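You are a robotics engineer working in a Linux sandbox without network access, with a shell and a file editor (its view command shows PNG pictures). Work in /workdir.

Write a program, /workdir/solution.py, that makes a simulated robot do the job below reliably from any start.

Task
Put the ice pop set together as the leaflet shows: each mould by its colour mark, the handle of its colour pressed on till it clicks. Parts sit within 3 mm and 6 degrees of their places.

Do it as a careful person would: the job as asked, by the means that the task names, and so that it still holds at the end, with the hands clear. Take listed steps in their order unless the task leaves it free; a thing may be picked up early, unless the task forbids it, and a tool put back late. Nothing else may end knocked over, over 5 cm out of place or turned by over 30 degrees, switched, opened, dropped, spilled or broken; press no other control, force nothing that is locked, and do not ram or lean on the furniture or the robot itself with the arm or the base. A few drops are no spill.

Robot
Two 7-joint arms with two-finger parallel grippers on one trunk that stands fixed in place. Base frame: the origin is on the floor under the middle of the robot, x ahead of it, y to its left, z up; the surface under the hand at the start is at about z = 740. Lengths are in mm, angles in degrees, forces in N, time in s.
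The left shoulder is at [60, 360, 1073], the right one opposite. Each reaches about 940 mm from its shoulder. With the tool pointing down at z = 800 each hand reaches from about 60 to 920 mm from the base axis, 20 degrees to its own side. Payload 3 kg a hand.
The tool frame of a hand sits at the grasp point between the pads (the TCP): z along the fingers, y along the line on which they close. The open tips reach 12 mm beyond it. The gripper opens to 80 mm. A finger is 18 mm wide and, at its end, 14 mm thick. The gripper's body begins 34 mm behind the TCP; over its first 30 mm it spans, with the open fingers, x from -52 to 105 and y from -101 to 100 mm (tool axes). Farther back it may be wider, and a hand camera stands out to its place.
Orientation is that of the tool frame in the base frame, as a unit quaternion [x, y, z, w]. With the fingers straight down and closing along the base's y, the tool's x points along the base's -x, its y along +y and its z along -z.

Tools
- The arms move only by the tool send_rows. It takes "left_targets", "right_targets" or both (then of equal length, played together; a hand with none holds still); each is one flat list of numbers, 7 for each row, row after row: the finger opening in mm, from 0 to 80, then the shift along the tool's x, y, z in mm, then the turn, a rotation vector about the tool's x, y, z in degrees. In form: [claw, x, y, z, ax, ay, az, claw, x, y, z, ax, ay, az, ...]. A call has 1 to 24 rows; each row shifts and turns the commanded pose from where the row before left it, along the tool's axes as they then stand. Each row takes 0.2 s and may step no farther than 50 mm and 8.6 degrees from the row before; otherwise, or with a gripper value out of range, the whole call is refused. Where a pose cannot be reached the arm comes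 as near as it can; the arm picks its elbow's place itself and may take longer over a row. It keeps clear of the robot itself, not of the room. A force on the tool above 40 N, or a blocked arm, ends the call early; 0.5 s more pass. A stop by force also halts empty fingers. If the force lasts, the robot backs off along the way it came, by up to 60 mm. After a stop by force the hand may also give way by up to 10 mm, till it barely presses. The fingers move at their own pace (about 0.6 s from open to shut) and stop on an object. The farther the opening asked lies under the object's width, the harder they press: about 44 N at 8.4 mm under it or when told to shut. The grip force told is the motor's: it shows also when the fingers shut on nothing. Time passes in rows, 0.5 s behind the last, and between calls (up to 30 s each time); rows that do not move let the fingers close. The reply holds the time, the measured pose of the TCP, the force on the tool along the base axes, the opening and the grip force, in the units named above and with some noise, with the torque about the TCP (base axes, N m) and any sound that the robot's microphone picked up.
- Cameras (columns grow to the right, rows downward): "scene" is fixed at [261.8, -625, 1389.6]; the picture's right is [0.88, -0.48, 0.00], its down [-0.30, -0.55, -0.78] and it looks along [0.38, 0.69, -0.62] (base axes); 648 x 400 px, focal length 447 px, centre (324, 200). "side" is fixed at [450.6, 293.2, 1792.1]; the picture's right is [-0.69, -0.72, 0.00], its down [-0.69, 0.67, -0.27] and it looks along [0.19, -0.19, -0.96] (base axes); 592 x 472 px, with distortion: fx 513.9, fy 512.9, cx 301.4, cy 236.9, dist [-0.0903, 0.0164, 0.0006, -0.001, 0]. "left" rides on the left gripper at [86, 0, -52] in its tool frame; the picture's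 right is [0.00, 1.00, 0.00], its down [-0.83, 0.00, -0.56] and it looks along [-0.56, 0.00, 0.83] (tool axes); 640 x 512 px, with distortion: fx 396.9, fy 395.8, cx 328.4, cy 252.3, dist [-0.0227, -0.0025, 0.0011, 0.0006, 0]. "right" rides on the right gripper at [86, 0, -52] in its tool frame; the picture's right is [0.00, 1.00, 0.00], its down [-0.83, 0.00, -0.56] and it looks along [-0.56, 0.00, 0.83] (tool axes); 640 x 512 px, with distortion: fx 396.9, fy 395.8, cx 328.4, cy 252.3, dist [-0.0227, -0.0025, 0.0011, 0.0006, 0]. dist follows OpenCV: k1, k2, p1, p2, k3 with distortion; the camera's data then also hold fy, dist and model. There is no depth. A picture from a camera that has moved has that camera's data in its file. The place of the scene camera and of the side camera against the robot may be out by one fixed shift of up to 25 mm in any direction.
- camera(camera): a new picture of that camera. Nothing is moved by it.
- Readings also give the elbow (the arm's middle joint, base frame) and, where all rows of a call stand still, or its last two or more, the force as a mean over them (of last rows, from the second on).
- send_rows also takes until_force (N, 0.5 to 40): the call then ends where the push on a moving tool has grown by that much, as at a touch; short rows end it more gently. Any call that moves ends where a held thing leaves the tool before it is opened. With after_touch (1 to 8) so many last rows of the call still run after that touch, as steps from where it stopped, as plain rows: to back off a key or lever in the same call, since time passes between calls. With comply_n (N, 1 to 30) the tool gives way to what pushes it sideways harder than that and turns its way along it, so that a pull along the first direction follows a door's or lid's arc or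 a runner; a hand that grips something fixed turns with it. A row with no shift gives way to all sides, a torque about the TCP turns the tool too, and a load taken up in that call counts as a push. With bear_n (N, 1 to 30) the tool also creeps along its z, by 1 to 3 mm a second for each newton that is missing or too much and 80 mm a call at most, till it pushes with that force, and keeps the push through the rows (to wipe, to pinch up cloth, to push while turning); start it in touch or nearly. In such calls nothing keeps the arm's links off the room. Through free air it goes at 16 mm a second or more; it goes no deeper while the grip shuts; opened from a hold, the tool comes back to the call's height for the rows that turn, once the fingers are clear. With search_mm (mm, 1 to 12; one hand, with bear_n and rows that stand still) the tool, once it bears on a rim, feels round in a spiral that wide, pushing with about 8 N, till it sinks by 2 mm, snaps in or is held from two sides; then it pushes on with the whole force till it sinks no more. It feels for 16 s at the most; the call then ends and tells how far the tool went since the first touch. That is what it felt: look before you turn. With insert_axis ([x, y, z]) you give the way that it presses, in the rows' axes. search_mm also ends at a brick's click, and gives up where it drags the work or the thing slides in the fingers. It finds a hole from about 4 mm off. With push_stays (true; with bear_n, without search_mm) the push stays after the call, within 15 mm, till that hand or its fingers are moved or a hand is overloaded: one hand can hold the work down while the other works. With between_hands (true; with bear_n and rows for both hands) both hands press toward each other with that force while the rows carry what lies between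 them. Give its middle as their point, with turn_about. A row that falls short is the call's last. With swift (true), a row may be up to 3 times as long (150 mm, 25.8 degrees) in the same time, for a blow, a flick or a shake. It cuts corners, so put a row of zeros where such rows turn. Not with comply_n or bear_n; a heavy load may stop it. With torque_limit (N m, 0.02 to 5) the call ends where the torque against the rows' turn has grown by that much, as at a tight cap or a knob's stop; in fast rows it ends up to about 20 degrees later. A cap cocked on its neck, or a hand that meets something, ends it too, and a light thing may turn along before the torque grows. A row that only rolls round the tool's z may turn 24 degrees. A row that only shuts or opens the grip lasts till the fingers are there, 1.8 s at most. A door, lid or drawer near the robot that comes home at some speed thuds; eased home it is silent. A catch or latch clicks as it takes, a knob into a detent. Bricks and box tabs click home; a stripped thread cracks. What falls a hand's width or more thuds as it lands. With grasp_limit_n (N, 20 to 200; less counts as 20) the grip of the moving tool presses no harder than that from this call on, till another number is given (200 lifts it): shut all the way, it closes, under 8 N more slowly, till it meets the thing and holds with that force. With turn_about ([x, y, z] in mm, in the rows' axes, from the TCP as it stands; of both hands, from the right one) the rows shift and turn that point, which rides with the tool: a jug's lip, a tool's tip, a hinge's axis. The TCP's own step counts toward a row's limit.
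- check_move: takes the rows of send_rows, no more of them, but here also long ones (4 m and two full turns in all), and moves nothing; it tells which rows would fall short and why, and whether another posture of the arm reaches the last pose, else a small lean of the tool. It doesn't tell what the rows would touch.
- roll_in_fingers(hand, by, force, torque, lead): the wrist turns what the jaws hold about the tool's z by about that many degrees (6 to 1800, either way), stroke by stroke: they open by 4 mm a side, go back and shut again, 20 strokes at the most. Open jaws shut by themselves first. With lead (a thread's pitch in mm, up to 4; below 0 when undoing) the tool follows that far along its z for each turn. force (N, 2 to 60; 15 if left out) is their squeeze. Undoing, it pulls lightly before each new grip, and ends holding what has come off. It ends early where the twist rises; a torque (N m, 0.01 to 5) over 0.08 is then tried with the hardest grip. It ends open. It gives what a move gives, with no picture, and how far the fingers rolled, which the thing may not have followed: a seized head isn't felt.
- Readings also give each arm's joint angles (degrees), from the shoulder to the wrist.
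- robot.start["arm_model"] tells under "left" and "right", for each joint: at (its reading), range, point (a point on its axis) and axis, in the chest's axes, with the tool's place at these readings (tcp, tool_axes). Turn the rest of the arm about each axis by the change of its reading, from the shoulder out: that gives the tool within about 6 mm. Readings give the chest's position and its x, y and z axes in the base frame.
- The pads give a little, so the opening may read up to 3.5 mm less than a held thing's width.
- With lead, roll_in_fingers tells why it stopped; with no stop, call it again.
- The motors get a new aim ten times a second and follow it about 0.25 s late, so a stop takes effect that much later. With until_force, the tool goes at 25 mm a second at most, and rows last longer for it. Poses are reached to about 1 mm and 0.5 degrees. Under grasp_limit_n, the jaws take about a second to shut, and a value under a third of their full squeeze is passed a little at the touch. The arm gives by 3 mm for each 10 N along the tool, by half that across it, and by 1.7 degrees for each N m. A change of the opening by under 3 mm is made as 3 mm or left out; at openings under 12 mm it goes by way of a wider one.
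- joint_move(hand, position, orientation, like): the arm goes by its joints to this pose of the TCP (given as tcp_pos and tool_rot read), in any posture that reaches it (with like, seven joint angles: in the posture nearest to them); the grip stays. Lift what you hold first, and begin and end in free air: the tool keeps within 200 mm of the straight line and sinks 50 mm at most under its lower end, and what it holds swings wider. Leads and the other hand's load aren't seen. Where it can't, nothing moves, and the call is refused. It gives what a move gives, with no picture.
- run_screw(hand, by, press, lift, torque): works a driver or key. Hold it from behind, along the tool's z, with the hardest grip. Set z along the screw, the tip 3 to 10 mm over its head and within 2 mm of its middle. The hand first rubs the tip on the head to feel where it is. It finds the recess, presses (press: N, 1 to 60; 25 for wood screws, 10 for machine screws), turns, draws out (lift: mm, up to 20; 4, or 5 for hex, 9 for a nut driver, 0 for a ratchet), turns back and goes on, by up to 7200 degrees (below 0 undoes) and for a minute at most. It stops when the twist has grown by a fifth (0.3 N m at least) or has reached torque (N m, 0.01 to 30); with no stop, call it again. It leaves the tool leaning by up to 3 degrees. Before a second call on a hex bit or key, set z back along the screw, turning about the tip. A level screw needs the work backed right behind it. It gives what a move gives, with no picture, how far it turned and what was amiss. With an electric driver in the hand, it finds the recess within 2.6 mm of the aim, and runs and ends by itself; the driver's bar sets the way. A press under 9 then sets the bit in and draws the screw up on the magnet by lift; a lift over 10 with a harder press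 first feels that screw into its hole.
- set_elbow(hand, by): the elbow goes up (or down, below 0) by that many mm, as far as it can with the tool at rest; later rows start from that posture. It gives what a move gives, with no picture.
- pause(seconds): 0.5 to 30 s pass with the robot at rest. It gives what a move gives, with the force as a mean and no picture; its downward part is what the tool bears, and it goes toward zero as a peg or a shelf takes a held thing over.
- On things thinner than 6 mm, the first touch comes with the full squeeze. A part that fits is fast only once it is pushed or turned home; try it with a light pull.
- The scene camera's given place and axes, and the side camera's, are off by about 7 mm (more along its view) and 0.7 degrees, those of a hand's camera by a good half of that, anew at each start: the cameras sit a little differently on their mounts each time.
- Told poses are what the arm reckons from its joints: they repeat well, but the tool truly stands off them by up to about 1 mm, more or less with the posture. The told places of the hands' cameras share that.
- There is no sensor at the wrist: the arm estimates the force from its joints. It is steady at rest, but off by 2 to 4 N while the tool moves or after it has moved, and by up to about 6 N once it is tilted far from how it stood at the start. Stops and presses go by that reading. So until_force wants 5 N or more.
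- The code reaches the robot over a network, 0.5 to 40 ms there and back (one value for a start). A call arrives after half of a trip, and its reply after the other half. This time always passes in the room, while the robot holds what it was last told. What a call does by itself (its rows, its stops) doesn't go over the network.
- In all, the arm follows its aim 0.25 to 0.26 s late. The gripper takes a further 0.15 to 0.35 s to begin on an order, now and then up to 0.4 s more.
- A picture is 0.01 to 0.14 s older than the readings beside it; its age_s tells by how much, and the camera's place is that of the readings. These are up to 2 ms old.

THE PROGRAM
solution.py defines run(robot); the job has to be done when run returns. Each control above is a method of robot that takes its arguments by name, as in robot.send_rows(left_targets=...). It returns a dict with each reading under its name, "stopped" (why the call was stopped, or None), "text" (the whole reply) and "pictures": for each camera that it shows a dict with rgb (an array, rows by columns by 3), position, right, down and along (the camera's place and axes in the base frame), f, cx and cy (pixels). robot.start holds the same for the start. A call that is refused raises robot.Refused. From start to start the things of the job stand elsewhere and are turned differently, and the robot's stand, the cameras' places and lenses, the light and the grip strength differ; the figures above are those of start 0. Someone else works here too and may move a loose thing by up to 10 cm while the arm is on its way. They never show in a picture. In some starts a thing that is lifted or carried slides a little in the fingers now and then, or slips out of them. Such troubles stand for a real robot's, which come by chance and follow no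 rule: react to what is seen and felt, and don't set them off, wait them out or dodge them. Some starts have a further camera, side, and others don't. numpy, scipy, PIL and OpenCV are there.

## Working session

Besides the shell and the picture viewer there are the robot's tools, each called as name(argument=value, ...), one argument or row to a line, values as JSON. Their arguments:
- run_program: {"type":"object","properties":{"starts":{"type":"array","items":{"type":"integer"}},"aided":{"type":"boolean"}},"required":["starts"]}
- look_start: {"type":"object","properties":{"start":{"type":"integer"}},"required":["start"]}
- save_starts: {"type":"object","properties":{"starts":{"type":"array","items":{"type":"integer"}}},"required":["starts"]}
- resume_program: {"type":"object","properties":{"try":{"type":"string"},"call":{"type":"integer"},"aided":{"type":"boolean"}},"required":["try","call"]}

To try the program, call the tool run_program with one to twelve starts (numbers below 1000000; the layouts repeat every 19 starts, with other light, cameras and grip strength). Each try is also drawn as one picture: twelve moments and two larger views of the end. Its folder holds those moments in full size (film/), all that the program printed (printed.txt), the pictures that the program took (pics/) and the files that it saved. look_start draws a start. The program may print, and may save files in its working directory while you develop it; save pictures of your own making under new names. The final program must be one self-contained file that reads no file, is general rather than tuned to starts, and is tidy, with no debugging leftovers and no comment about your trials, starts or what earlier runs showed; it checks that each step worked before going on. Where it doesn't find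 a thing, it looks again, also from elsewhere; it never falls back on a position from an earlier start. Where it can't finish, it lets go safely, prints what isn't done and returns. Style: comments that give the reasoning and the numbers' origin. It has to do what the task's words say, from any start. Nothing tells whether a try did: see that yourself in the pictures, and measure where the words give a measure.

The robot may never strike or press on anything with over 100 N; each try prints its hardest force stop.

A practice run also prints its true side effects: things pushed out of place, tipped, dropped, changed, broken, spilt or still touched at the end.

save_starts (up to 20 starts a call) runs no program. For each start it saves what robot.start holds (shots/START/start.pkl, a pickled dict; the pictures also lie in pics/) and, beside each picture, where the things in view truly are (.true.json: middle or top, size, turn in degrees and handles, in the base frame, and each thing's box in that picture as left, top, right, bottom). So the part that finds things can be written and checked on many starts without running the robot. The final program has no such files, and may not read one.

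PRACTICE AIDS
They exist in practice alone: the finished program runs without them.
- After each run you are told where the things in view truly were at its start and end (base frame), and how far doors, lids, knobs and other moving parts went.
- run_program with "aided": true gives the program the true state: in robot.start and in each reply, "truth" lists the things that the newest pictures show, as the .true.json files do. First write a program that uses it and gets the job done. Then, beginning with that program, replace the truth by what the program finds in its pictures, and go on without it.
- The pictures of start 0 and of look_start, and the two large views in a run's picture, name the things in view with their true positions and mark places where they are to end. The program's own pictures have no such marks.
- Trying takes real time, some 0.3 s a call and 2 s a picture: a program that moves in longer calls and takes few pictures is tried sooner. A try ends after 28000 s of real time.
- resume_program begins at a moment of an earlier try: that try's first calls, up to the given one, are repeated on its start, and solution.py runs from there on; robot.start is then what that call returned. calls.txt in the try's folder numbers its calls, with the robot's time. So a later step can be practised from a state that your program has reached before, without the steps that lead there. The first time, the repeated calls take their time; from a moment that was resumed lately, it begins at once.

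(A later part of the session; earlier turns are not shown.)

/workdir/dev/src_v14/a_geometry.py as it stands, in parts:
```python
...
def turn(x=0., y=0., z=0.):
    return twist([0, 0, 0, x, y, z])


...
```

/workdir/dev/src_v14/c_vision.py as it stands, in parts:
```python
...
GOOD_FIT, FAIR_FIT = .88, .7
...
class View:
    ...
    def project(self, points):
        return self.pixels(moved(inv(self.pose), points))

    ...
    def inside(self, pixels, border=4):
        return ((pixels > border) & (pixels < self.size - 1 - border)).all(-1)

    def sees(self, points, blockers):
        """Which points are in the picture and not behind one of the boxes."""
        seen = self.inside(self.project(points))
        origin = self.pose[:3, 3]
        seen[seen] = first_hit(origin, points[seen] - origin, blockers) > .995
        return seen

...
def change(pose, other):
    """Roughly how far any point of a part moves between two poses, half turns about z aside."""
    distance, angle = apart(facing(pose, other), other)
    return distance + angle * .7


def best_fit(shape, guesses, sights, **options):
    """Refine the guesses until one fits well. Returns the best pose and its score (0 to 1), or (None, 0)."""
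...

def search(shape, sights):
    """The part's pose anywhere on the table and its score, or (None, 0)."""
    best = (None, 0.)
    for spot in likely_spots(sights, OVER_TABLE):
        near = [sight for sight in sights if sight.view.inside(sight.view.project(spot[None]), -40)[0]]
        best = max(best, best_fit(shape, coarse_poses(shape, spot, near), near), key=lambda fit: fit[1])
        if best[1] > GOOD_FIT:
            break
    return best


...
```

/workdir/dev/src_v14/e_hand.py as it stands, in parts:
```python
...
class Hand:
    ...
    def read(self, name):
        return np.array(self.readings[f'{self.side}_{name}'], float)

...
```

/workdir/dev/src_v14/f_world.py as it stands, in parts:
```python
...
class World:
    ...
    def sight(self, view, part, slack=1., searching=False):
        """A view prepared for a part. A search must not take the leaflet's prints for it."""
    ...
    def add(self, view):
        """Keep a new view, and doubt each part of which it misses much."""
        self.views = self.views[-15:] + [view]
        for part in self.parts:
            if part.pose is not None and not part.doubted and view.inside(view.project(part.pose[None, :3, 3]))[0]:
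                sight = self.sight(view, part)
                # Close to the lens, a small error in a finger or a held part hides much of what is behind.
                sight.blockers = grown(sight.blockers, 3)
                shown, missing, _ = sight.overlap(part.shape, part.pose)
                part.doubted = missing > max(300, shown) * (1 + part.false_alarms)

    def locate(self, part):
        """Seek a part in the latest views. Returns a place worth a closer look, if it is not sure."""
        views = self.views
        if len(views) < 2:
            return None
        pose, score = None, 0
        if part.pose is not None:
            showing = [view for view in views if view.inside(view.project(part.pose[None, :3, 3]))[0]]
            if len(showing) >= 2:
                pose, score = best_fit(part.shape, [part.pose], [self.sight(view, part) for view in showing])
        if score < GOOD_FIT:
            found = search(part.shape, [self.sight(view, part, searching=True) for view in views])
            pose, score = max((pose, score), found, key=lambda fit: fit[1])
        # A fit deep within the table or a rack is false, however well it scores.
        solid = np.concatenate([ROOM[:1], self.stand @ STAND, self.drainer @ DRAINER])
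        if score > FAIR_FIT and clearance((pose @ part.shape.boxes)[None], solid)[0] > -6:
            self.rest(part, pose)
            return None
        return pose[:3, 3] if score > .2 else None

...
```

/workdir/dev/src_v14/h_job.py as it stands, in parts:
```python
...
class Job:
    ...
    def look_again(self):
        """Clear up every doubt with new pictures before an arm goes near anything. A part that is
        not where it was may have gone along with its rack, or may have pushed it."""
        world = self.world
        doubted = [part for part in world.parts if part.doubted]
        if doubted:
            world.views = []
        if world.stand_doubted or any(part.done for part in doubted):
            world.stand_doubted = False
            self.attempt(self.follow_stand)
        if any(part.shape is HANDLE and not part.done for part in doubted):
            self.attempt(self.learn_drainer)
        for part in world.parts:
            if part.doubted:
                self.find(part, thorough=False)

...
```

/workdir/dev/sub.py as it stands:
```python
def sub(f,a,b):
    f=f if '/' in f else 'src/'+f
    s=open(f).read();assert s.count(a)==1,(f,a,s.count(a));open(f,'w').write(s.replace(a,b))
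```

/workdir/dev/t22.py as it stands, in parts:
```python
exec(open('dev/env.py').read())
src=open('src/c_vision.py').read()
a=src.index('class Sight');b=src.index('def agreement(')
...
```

```bash
cd /workdir && python - <<'E'
exec(open('dev/sub.py').read())
sub('c_vision.py','''def search(shape, sights):
''','''def refit(shape, pose, sights):
    """The best fit near a pose in the sights that show its place, if there are two or more. From
    above, a part looks much the same when rolled by 25 degrees about its length, so that is tried too."""
    showing = [sight for sight in sights if pose is not None and sight.view.shows(pose)]
    fits = [best_fit(shape, [pose @ turn(z=roll)], showing) for roll in (0, 25, -25) if len(showing) >= 2]
    return max(fits, key=lambda fit: fit[1], default=(None, 0.))


def search(shape, sights):
''')
sub('c_vision.py','''        if best[1] > GOOD_FIT:
            break
    return best
''','''        if best[1] > GOOD_FIT:
            break
    return max(best, refit(shape, best[0], sights), key=lambda fit: fit[1])
''')
sub('c_vision.py','''    def sees(self, points, blockers):
''','''    def shows(self, pose):
        """Whether the middle of a thing at that pose is in the picture."""
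        return self.inside(self.project(pose[None, :3, 3]))[0]

    def sees(self, points, blockers):
''')
sub('f_world.py','''            if part.pose is not None and not part.doubted and view.inside(view.project(part.pose[None, :3, 3]))[0]:''',
'''            if part.pose is not None and not part.doubted and view.shows(part.pose):''')
sub('f_world.py','''        pose, score = None, 0
        if part.pose is not None:
            showing = [view for view in views if view.inside(view.project(part.pose[None, :3, 3]))[0]]
            if len(showing) >= 2:
                pose, score = best_fit(part.shape, [part.pose], [self.sight(view, part) for view in showing])
        if score < GOOD_FIT:
''','''        pose, score = None, 0
        if part.pose is not None:
            pose, score = refit(part.shape, part.pose, [self.sight(view, part) for view in views])
        if score < GOOD_FIT:
''')
sub('h_job.py','''        if doubted:
            world.views = []
''','''        if doubted:
            # Only the newest view is sure to be from after the change.
            world.views = world.views[-1:]
''')
E
cat dev/t3.py | cut -c1-200; ls my/*.pkl
```

```text
exec(open('dev/env.py').read())
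fix=pickle.load(open('my/fix.pkl','rb'));leaf=pickle.load(open('my/leaf.pkl','rb'));Q=[]
for f in sorted(fix)[int(sys.argv[1])::2]:
    V,cams,tr,st=load_survey(f);S,D,err,holes=fix[f];L=leaf[f]
    for s in cams: cams[s].error=err[s]
    w=World();w.stand,w.drainer,w.leaflet,w.holes,w.views=S,D,L,holes,V
    for v in V: v.number=0
    for p in w.parts:
        w.locate(p);k=tr[str(p)]
        if p.pose is None: print(f[9:16],p,'NONE',k['centre']);continue
        q=best_fit(p.shape,[p.pose],[w.sight(v,p) for v in V if v.inside(v.project(p.pose[None,:3,3]))[0]])[1];Q.append(q)
        tilt=np.degrees(np.arccos(p.pose[2,2]));e=p.pose[:3,3]-k['centre']
        if q<.85 or norm(e)>2.5 or abs(tilt-k['tilt'])>3: print(f[9:16],p,'q %.2f'%q,'err',e,'tilt %.0f/%d'%(tilt,k['tilt']),flush=True)
print(np.percentile(Q,[0,10,50])*100)
my/fix.pkl
my/geo.pkl
my/hsv.pkl
my/leaf.pkl
my/parts0.pkl
my/parts1.pkl
my/route_233.pkl
my/route_28.pkl
my/t22_0.pkl
my/t28.pkl
my/t29_0.pkl
my/t31.pkl
my/t35.pkl
my/t44.pkl
my/t47.pkl
my/t9.pkl
```

```bash
cd /workdir && ls src dev && cat build.sh && wc -l src/*.py
```

```text
dev:
base.py
calls.py
collect.py
crop.py
debug.py
env.py
exp1.py
fake.py
geofit.py
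load.py
mkexp.py
mont.py
old7.py
ortho.py
replay.py
s1.py
s2.py
s3.py
s4.py
s5.py
s6.py
s7.py
solution_v10_debug.py
solution_v13_final.py
src_v10
src_v11
src_v12
src_v13
src_v13_nudge
src_v14
src_v7
src_v8
src_v9
stress.py
sub.py
sum.sh
t1.py
t10.py
t11.py
t2.py
t20.py
t21.py
t22.py
t23.py
t24.py
t25.py
t26.py
t27.py
t28.py
t29.py
t3.py
t30.py
t31.py
t32.py
t33.py
t34.py
t35.py
t36.py
t4.py
t40.py
t41.py
t42.py
t43.py
t44.py
t45.py
t46.py
t47.py
t48.py
t49.py
t5.py
t6.py
t7.py
t8.py
t9.py
tk.py

src:
a_geometry.py
b_shapes.py
c_vision.py
d_arm.py
e_hand.py
f_world.py
g_plan.py
h_job.py
#!/bin/sh
# build.sh [final]
cd /workdir; cat src/[a-z]_*.py > solution.py
[ "$1" = final ] || cat dev/debug.py >> solution.py
python -m py_compile solution.py
   134 src/a_geometry.py
   146 src/b_shapes.py
   492 src/c_vision.py
   100 src/d_arm.py
   222 src/e_hand.py
   155 src/f_world.py
   284 src/g_plan.py
   448 src/h_job.py
  1981 total
```

```bash
cd /workdir && diff -ru dev/src_v14 src
```

```text
diff -ru dev/src_v14/c_vision.py src/c_vision.py
--- dev/src_v14/c_vision.py	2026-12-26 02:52:42.847786964 +0000
+++ src/c_vision.py	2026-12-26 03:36:39.686751326 +0000
@@ -64,6 +64,10 @@
     def inside(self, pixels, border=4):
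         return ((pixels > border) & (pixels < self.size - 1 - border)).all(-1)
 
+    def shows(self, pose):
+        """Whether the middle of a thing at that pose is in the picture."""
+        return self.inside(self.project(pose[None, :3, 3]))[0]
+
     def sees(self, points, blockers):
         """Which points are in the picture and not behind one of the boxes."""
         seen = self.inside(self.project(points))
@@ -342,6 +346,14 @@
     return best, best_score
 
 
+def refit(shape, pose, sights):
+    """The best fit near a pose in the sights that show its place, if there are two or more. From
+    above, a part looks much the same when rolled by 25 degrees about its length, so that is tried too."""
+    showing = [sight for sight in sights if pose is not None and sight.view.shows(pose)]
+    fits = [best_fit(shape, [pose @ turn(z=roll)], showing) for roll in (0, 25, -25) if len(showing) >= 2]
+    return max(fits, key=lambda fit: fit[1], default=(None, 0.))
+
+
 def search(shape, sights):
     """The part's pose anywhere on the table and its score, or (None, 0)."""
     best = (None, 0.)
@@ -350,7 +362,7 @@
         best = max(best, best_fit(shape, coarse_poses(shape, spot, near), near), key=lambda fit: fit[1])
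         if best[1] > GOOD_FIT:
             break
-    return best
+    return max(best, refit(shape, best[0], sights), key=lambda fit: fit[1])
 
 
 PLAN_GRID = np.stack(np.meshgrid(np.arange(350, 1000, 2.5), np.arange(-650, 650, 2.5), indexing='ij'), -1)
diff -ru dev/src_v14/f_world.py src/f_world.py
--- dev/src_v14/f_world.py	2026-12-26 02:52:42.847808014 +0000
+++ src/f_world.py	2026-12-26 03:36:39.686947167 +0000
@@ -96,7 +96,7 @@
         """Keep a new view, and doubt each part of which it misses much."""
         self.views = self.views[-15:] + [view]
         for part in self.parts:
-            if part.pose is not None and not part.doubted and view.inside(view.project(part.pose[None, :3, 3]))[0]:
+            if part.pose is not None and not part.doubted and view.shows(part.pose):
                 sight = self.sight(view, part)
                 # Close to the lens, a small error in a finger or a held part hides much of what is behind.
                 sight.blockers = grown(sight.blockers, 3)
@@ -110,9 +110,7 @@
             return None
         pose, score = None, 0
         if part.pose is not None:
-            showing = [view for view in views if view.inside(view.project(part.pose[None, :3, 3]))[0]]
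-            if len(showing) >= 2:
-                pose, score = best_fit(part.shape, [part.pose], [self.sight(view, part) for view in showing])
+            pose, score = refit(part.shape, part.pose, [self.sight(view, part) for view in views])
         if score < GOOD_FIT:
             found = search(part.shape, [self.sight(view, part, searching=True) for view in views])
             pose, score = max((pose, score), found, key=lambda fit: fit[1])
diff -ru dev/src_v14/g_plan.py src/g_plan.py
--- dev/src_v14/g_plan.py	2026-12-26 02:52:42.847827564 +0000
+++ src/g_plan.py	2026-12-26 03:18:37.041444829 +0000
@@ -92,23 +92,28 @@
     # The part touches what it rests on, and may seem to overlap it by the error of sight. Any deeper,
     # it stands in a mould (a solid in the model), which only a way upward does not drag along.
     lying = part.pose @ part.shape.boxes
-    overlap = max(0, -clearance(lying[None], around)[0])
+    gaps = clearance(around[:, None], lying)
+    overlap = max(0, -gaps.min())
     firsts = firsts[:2] if overlap > 6 and part.pose[2, 2] > .5 else firsts
     lasts = firsts * [1, 1, 0] + [0, 0, LIFT]
-    shares = np.array([.05, .12, .25, .4, .6, .8, 1])[:, None, None]
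+    shares = np.linspace(.1, 1, 12)[:, None, None] ** 1.3
     stops = np.concatenate([shares * firsts, firsts + shares * (lasts - firsts)])
     shifts = twist(np.concatenate([stops, 0 * stops], -1)).reshape(-1, 1, 4, 4)
     # A skewed grip may or may not swing the part to the grasp `square`; only the table and the
     # racks' feet can hold it back without being moved.
     swung = tool @ inv(square) @ part.shape.boxes
-    tall = around[moved(around, CUBE)[..., 2].max(1) > TABLE + 6]
-    part_room = np.minimum(clearance(shifts @ lying, around, 6), clearance(shifts @ swung, tall, 6)) + overlap
-    room = np.minimum(part_room + 1, clearance(shifts @ tool @ gripper(width), around, 6)).reshape(len(stops), -1)
+    tall = moved(around, CUBE)[..., 2].max(1) > TABLE + 6
+    room = clearance(shifts @ tool @ gripper(width), around, 6)
+    # What it does not touch yet gets 2 mm more room: the racks are light, and a tip that hooks one lifts it.
+    for some, allowance in ((gaps < 4, overlap + 1), (gaps >= 4, -2)):
+        for boxes, others in ((lying, around[some]), (swung, around[some & tall])):
+            room = np.minimum(room, clearance(shifts @ boxes, others, 8) + allowance)
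+    room = room.reshape(len(stops), -1)
     # Tight stretches count, the tightest spot, and a little also the detour.
     costs = 1.5 * np.maximum(0, 1 - room / 6).mean(0) + np.maximum(0, 1 - room.min(0))
     costs += norm(firsts[:, :2], axis=1) / 300
     best = costs.argmin()
-    return np.array([shift(*firsts[best]), shift(*lasts[best])]), costs[best] if room.min(0)[best] > -2 else np.inf
+    return np.array([shift(*firsts[best]), shift(*lasts[best])]), costs[best] if room.min(0)[best] > -3 else np.inf
 
 
 def pick_obstacles(hand, part):
diff -ru dev/src_v14/h_job.py src/h_job.py
--- dev/src_v14/h_job.py	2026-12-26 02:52:42.847848294 +0000
+++ src/h_job.py	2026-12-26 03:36:39.687165227 +0000
@@ -147,7 +147,8 @@
         world = self.world
         doubted = [part for part in world.parts if part.doubted]
         if doubted:
-            world.views = []
+            # Only the newest view is sure to be from after the change.
+            world.views = world.views[-1:]
         if world.stand_doubted or any(part.done for part in doubted):
             world.stand_doubted = False
             self.attempt(self.follow_stand)
```

```bash
cd /workdir && cat src/a_geometry.py src/b_shapes.py
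```

```text
"""Put the ice pop set together: six moulds into the stand, then a handle clicked onto each.

The program keeps a model of the table. Parts are found by fitting their outlines to the colour
patches in the hand cameras' pictures; grasps, hand-overs and paths are checked against the model
before the arms move; and each step is checked by sight, by the jaws' opening or by sound.

Lengths are in mm, angles in degrees, forces in N. A pose is a 4 x 4 matrix. A box is the 4 x 4
matrix that maps the cube [-1, 1]^3 onto it, so `pose @ box` moves it.
"""
import functools
import itertools
from types import SimpleNamespace

import cv2
import numpy as np
from scipy import ndimage
from scipy.optimize import least_squares, linear_sum_assignment
from scipy.sparse.csgraph import dijkstra
from scipy.spatial.transform import Rotation

inv = np.linalg.inv
norm = np.linalg.norm


# ---------------------------------------------------------------------------------------------
# Geometry
# ---------------------------------------------------------------------------------------------

def twist(six):
    """Pose(s) from a shift and a rotation vector."""
    six = np.asarray(six, float)
    out = np.tile(np.eye(4), six.shape[:-1] + (1, 1))
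    turned = Rotation.from_rotvec(six[..., 3:].reshape(-1, 3), degrees=True).as_matrix()
    out[..., :3, :3] = turned.reshape(six.shape[:-1] + (3, 3))
    out[..., :3, 3] = six[..., :3]
    return out


def untwist(pose):
    """Shift and rotation vector of pose(s)."""
    vector = Rotation.from_matrix(pose[..., :3, :3].reshape(-1, 3, 3)).as_rotvec(degrees=True)
    return np.concatenate([pose[..., :3, 3], vector.reshape(pose.shape[:-2] + (3,))], -1)


def shift(x=0., y=0., z=0.):
    return twist([x, y, z, 0, 0, 0])


def turn(x=0., y=0., z=0.):
    return twist([0, 0, 0, x, y, z])


def frame(axes, origin):
    """Pose from three axes that are at right angles but for rounding."""
    out = shift(*origin)
    out[:3, :3] = Rotation.from_matrix(np.transpose(axes)).as_matrix()
    return out


def flat(x, y, yaw):
    """Pose of something that stands on the table."""
    return twist([x, y, TABLE, 0, 0, yaw])


def moved(pose, points):
    return points @ np.swapaxes(pose[..., :3, :3], -1, -2) + pose[..., None, :3, 3]


def unit(vector):
    return vector / np.maximum(norm(vector, axis=-1, keepdims=True), 1e-9)


def apart(a, b):
    """Distance and angle between two poses."""
    six = untwist(inv(a) @ b)
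    return norm(six[..., :3], axis=-1), norm(six[..., 3:], axis=-1)


CUBE = np.array(list(itertools.product((-1., 1.), repeat=3)))


def box(x0, x1, y0, y1, z0, z1):
    out = np.diag([abs(x1 - x0) / 2, abs(y1 - y0) / 2, abs(z1 - z0) / 2, 1])
    out[:3, 3] = (x0 + x1) / 2, (y0 + y1) / 2, (z0 + z1) / 2
    return out


def slab(width, depth, z0, z1):
    return box(-width / 2, width / 2, -depth / 2, depth / 2, z0, z1)


def grown(boxes, by):
    half = norm(boxes[:, :3, :3], axis=1)
    return boxes * np.c_[1 + by / half, np.ones(len(boxes))][:, None]


def clearance(groups, others, far=25.):
    """Least gap between each group of boxes (groups x boxes x 4 x 4) and the other boxes.

    Below zero it is the depth of the overlap; gaps over `far` count as `far`. The gap of two boxes
    is the widest one along their 15 separating axes, which never overstates the true distance.
    """
    out = np.full(len(groups), float(far))
    if not len(others) or not len(groups):
        return out
    half = norm(others[:, :3, :3], axis=1)
    axes = others[:, :3, :3] / half[:, None]
    offsets = np.einsum('bij,bi->bj', axes, others[:, :3, 3])
    for first in range(0, len(groups), 400):
        chunk = groups[first:first + 400]
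        local = np.tensordot(chunk[..., :3, 3], axes, ([2], [1])) - offsets
        rough = norm(np.maximum(np.abs(local) - half, 0), axis=-1)
        group, own, other = np.nonzero(rough - norm(chunk[..., :3, :3], axis=(2, 3))[..., None] < far)
        a, b = chunk[group, own], others[other]
        a_axes, b_axes = unit(np.swapaxes(a[:, :3, :3], 1, 2)), np.swapaxes(axes[other], 1, 2)
        crossed = np.cross(a_axes[:, :, None], b_axes[:, None]).reshape(-1, 9, 3)
        crossed = np.where(norm(crossed, axis=-1, keepdims=True) > 1e-4, unit(crossed), a_axes[:, :1])
        tests = np.concatenate([a_axes, b_axes, crossed], 1)
        gaps = (np.abs(tests @ (a[:, :3, 3:] - b[:, :3, 3:]))[..., 0]
                - np.abs(tests @ a[:, :3, :3]).sum(-1) - np.abs(tests @ b[:, :3, :3]).sum(-1))
        np.minimum.at(out, first + group, gaps.max(1))
    return out


def first_hit(origin, rays, boxes):
    """Where each ray from `origin` first meets a box, in multiples of the ray (inf: nowhere)."""
    out = np.full(len(rays), np.inf)
    for back in inv(boxes) if len(boxes) else []:
        start = back[:3, :3] @ origin + back[:3, 3]
        steps = back[:3, :3] @ rays.T + 1e-12
        low, high = (-1 - start[:, None]) / steps, (1 - start[:, None]) / steps
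        enter, leave = np.minimum(low, high).max(0), np.maximum(low, high).min(0)
        out = np.where((enter < leave) & (enter > 0), np.minimum(out, enter), out)
    return out


# ---------------------------------------------------------------------------------------------
# The set and the gripper. All sizes were measured in close pictures of the hand cameras.
# ---------------------------------------------------------------------------------------------

TABLE = 740.
# The table, and walls just short of the cupboards at its ends and of the wall behind it.
ROOM = np.array([box(0, 1500, -1200, 1200, TABLE - 200, TABLE), box(1100, 1500, -1200, 1200, 0, 2000),
                 box(150, 1500, 740, 1200, 0, 2000), box(150, 1500, -1200, -740, 0, 2000)])
OVER_TABLE = [(300, 1000), (-560, 720), (TABLE + 2, TABLE + 150)]
# The room that the racks, the tray and the parts may fill, and the room of the leaflet behind them.
SET_ROOM, LEAFLET_ROOM = box(450, 900, -600, 700, TABLE, TABLE + 120), box(840, 1100, -280, 350, TABLE, TABLE + 270)

# The leaflet's steps 2 and 3 put the moulds in in this order, and steps 4 and 5 the handles.
COLOURS = ('yellow', 'orange', 'red', 'purple', 'blue', 'green')
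# Lowest and highest hue and least saturation, with the grey table taken as white. Gloss pales the
# parts, so the limits lie just above the saturation of the cream leaflet and the white stand.
HUES = {'red': (-16, 13, .24), 'orange': (13, 37, .25), 'yellow': (37, 66, .27), 'green': (101, 145, .18),
        'teal': (168, 198, .35), 'blue': (201, 234, .22), 'purple': (255, 330, .18)}


def rack(foot, top, height, thickness, pitch, hole):
    """Boxes of a foot plate, two end walls and a top plate with two rows of three holes."""
    xs = [-top[0] / 2, *(k * pitch[0] + side * hole[0] / 2 for k in (-1, 0, 1) for side in (-1, 1)), top[0] / 2]
    ys = [-top[1] / 2, *(k * pitch[1] + side * hole[1] / 2 for k in (-.5, .5) for side in (-1, 1)), top[1] / 2]
    return np.array([slab(*foot, 0, 4), box(xs[0], xs[0] + 4, ys[0], ys[-1], 0, height),
                     box(xs[-1] - 4, xs[-1], ys[0], ys[-1], 0, height)]
                    + [box(xs[0], xs[-1], *ys[k:k + 2], height - thickness, height) for k in (0, 2, 4)]
                    + [box(*xs[k:k + 2], ys[0], ys[-1], height - thickness, height) for k in (0, 2, 4, 6)])


STAND_HEIGHT, DRAINER_HEIGHT, TRAY_HEIGHT = 70., 66., 14.
STAND = rack((236, 132), (224, 116), STAND_HEIGHT, 15, (72, 58), (47.4, 27.4))
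DRAINER = rack((240, 150), (230, 130), DRAINER_HEIGHT, 12, (80, 70), (15, 6.5))
HOLES = np.array([[x, y, STAND_HEIGHT] for y in (29, -29) for x in (-72, 0, 72)])
MARKS = np.array([[x, y, STAND_HEIGHT] for y in (52, -52) for x in (-72, 0, 72)])
MARK_WIDTH, MARK_DEPTH = 28, 8
# The leaflet is an A3 board that leans back at 62 degrees from its foot, with a prop behind it.
BOARD_SIZE = (420, 297)
BOARD = turn(x=62)
LEAFLET = np.array([BOARD @ box(-213, 213, -3, 300, -60, 3), box(-213, 213, 70, 196, 0, 130),
                    box(-213, 213, 135, 180, 0, 266)])

# The gripper in its tool frame: palm, its upper half, the box on its back, the camera, its rod and the wrist.
GRIPPER = np.array([box(-21, 21, -101, 101, -62, -34), box(-30, 30, -103, 103, -100, -62),
                    box(-53, -29, -17, 17, -87, -49), shift(93, 0, -68) @ turn(y=-34) @ slab(28, 27, -14, 14),
                    shift(56, 0, -87) @ turn(y=-22) @ slab(60, 12, -6, 6), box(-45, 45, -45, 45, -190, -100),
                    box(-32, 32, -104, 104, -160, -100)])
# One finger with its pad's face at y = 0: the tip, then the shank that slopes outwards.
FINGER = np.array([box(-9, 9, 0, 15, -8, 12), box(-10, 10, 3, 21, -16, -8), box(-10.5, 10.5, 6, 26, -35, -16)])
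HAND_CAMERA = frame([[0, 1, 0], [-.827, 0, -.562], [-.562, 0, .827]], [86, 0, -52])
# Round a part the jaws open 6 mm a side, some four times the error of sight. They come to it, and
# leave it, on a straight line that is long enough to take the fingertips clear of it.
PLAY = 12.
STANDOFF = 55.


def gripper(*openings):
    """Boxes of the gripper with its fingers at each of the openings (numbers, or arrays of them)."""
    ones = [twist(np.multiply.outer(opening, [0, .5, 0, 0, 0, 0]))[..., None, :, :] @ FINGER for opening in openings]
    body = np.broadcast_to(GRIPPER, np.shape(openings[0]) + GRIPPER.shape)
    return np.concatenate(ones + [turn(z=180) @ one for one in ones] + [body], -3)


def rounded(width, depth, radius, z):
    """Corners of a level rectangle with rounded corners."""
    angles = np.radians([quarter + step for quarter in (0, 90, 180, 270) for step in (0, 30, 60, 90)])
    centres = np.repeat([[1, 1], [-1, 1], [-1, -1], [1, -1]], 4, 0) * (np.array([width, depth]) / 2 - radius)
    return np.c_[centres + radius * np.c_[np.cos(angles), np.sin(angles)], np.full(16, z)]


def blade(thickness, *profile):
    """Corners of a flat piece from its widths at several heights."""
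    return np.array([[x * width / 2, y * thickness / 2, z] for width, z in profile for x in (1, -1) for y in (1, -1)])


# How the jaws can close on a part: along its y, x or z.
ACROSS_DEPTH, ACROSS_WIDTH = turn(y=180), turn(z=90) @ turn(y=180)
ACROSS_HEIGHT = frame([[0, -1, 0], [0, 0, 1], [-1, 0, 0]], [0, 0, 0])


class Shape:
    """A kind of part. Its origin is its middle, z points up once it is in place, x is its wide side.
    Half a turn about z leaves both kinds as they are.

    pieces: convex pieces for the outline; boxes: the same, roughly; seat: height of its middle over
    the stand's top when it is in place; gaps: how far above that it may be let go; hover: how far
    above that it clears its neighbours; holds: rows of (where the pads touch, how the jaws close,
    width there, first and last lean about the jaws' line, how far the TCP may stay back, cost).
    """

    def __init__(self, name, pieces, boxes, seat, gaps, hover, holds):
        self.name, self.pieces, self.boxes = name, pieces, np.array(boxes)
        self.seat, self.gaps, self.hover = seat, gaps, hover
        self.points = self.spread_points()
        # A grasp is the tool's pose in the part's frame. Hand-overs use only the plain ones.
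        grasps = np.rec.array(
            [(turn(z=half) @ shift(*spot) @ across @ turn(y=lean) @ turn(z=flip) @ shift(z=-back),
              width, back, cost + back / 40, back == backs[0] and lean % 30 == 0)
             for spot, across, width, (first, last), backs, cost in holds
             for half, flip, lean, back in itertools.product((0, 180), (0, 180), range(first, last + 1, 15), backs)],
            dtype=[('pose', float, (4, 4)), ('width', float), ('back', float), ('cost', float), ('plain', bool)])
        self.grasps = grasps[clearance(grasps.pose[:, None] @ gripper(grasps.width + 4), self.boxes) > .5]

    def spread_points(self):
        """160 points spread evenly over the body, for the coarse search."""
        spread = []
        for body in self.boxes:
            counts = np.maximum(2, np.round(np.diag(body)[:3] / 3.)).astype(int)
            grid = np.array(list(itertools.product(*(np.linspace(-.9, .9, n) for n in counts))))
            spread.append(moved(body, grid[np.abs(grid).max(1) > .89]))
        spread = np.vstack(spread)
        chosen, distance = [0], np.inf
        while len(chosen) < 160:
            distance = np.minimum(distance, norm(spread - spread[chosen[-1]], axis=1))
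            chosen.append(distance.argmax())
        return spread[chosen]


# A tapered cup with a straight collar, and the flange that rests on the stand. It is let go while
# the taper still has play in the hole, so that it centres itself instead of dragging the stand.
MOULD = Shape('mould',
              [np.vstack([rounded(36, 18, 2.7, -45), rounded(46, 26, 4.6, 4.5), rounded(46, 26, 4.6, 45)]),
               np.vstack([rounded(52, 32.4, 5, 17), rounded(52, 32.4, 5, 20)])],
              [slab(40, 21, -45, -22), slab(44, 25, -22, 0), slab(46, 26, 0, 45), slab(52, 32, 17, 20)],
              seat=-17., gaps=(14, 20, 26, 32), hover=110.,
              holds=[((0, 0, 34), ACROSS_WIDTH, 46, (0, 105), (0, 8, 11, 14), 0),
                     ((0, 0, 35), ACROSS_DEPTH, 26, (0, 105), (0, 8), 0),
                     ((0, 0, 2), ACROSS_WIDTH, 46, (60, 135), (0, 10, 15), .3),
                     ((0, 0, 2), ACROSS_DEPTH, 26, (60, 135), (0, 8), .3),
                     ((0, 0, -32), ACROSS_WIDTH, 42, (75, 180), (0, 5), .6),
                     ((0, 0, -32), ACROSS_DEPTH, 23, (75, 180), (0, 5), .4)])
# Stick, plug, cap and tab. Faces hold better than edges; the cap's end is for tight corners.
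HANDLE = Shape('handle',
               [blade(3, (6, -53), (12, -47), (12, 4)),
                np.vstack([rounded(36.4, 17, 3, 3), rounded(41, 21.4, 5, 5.3), rounded(41, 21.4, 5, 10.2)]),
                np.vstack([rounded(54, 33.8, 5.3, 10), rounded(54, 33.8, 5.3, 13)]),
                blade(8, (18, 13), (24, 44.5), (19, 50), (9, 52.7))],
               [slab(12, 3, -53, 3), slab(41, 21, 3, 10), slab(53, 33, 10, 13), slab(23, 8, 13, 52)],
               seat=19., gaps=(0,), hover=125.,
               holds=[((0, 0, 37), ACROSS_DEPTH, 8, (0, 105), (0, 6), 0),
                      ((0, 0, 35), ACROSS_WIDTH, 23, (0, 120), (0, 5, 8, 10), .6),
                      *(((0, 0, z), across, width, (60, 180), (0, 6), cost) for z in (-14, -27, -40)
                        for across, width, cost in ((ACROSS_DEPTH, 3, .1), (ACROSS_WIDTH, 12, .4))),
                      ((23, 0, 8), ACROSS_HEIGHT, 10, (-90, 90), (3, 6), .8)])
```

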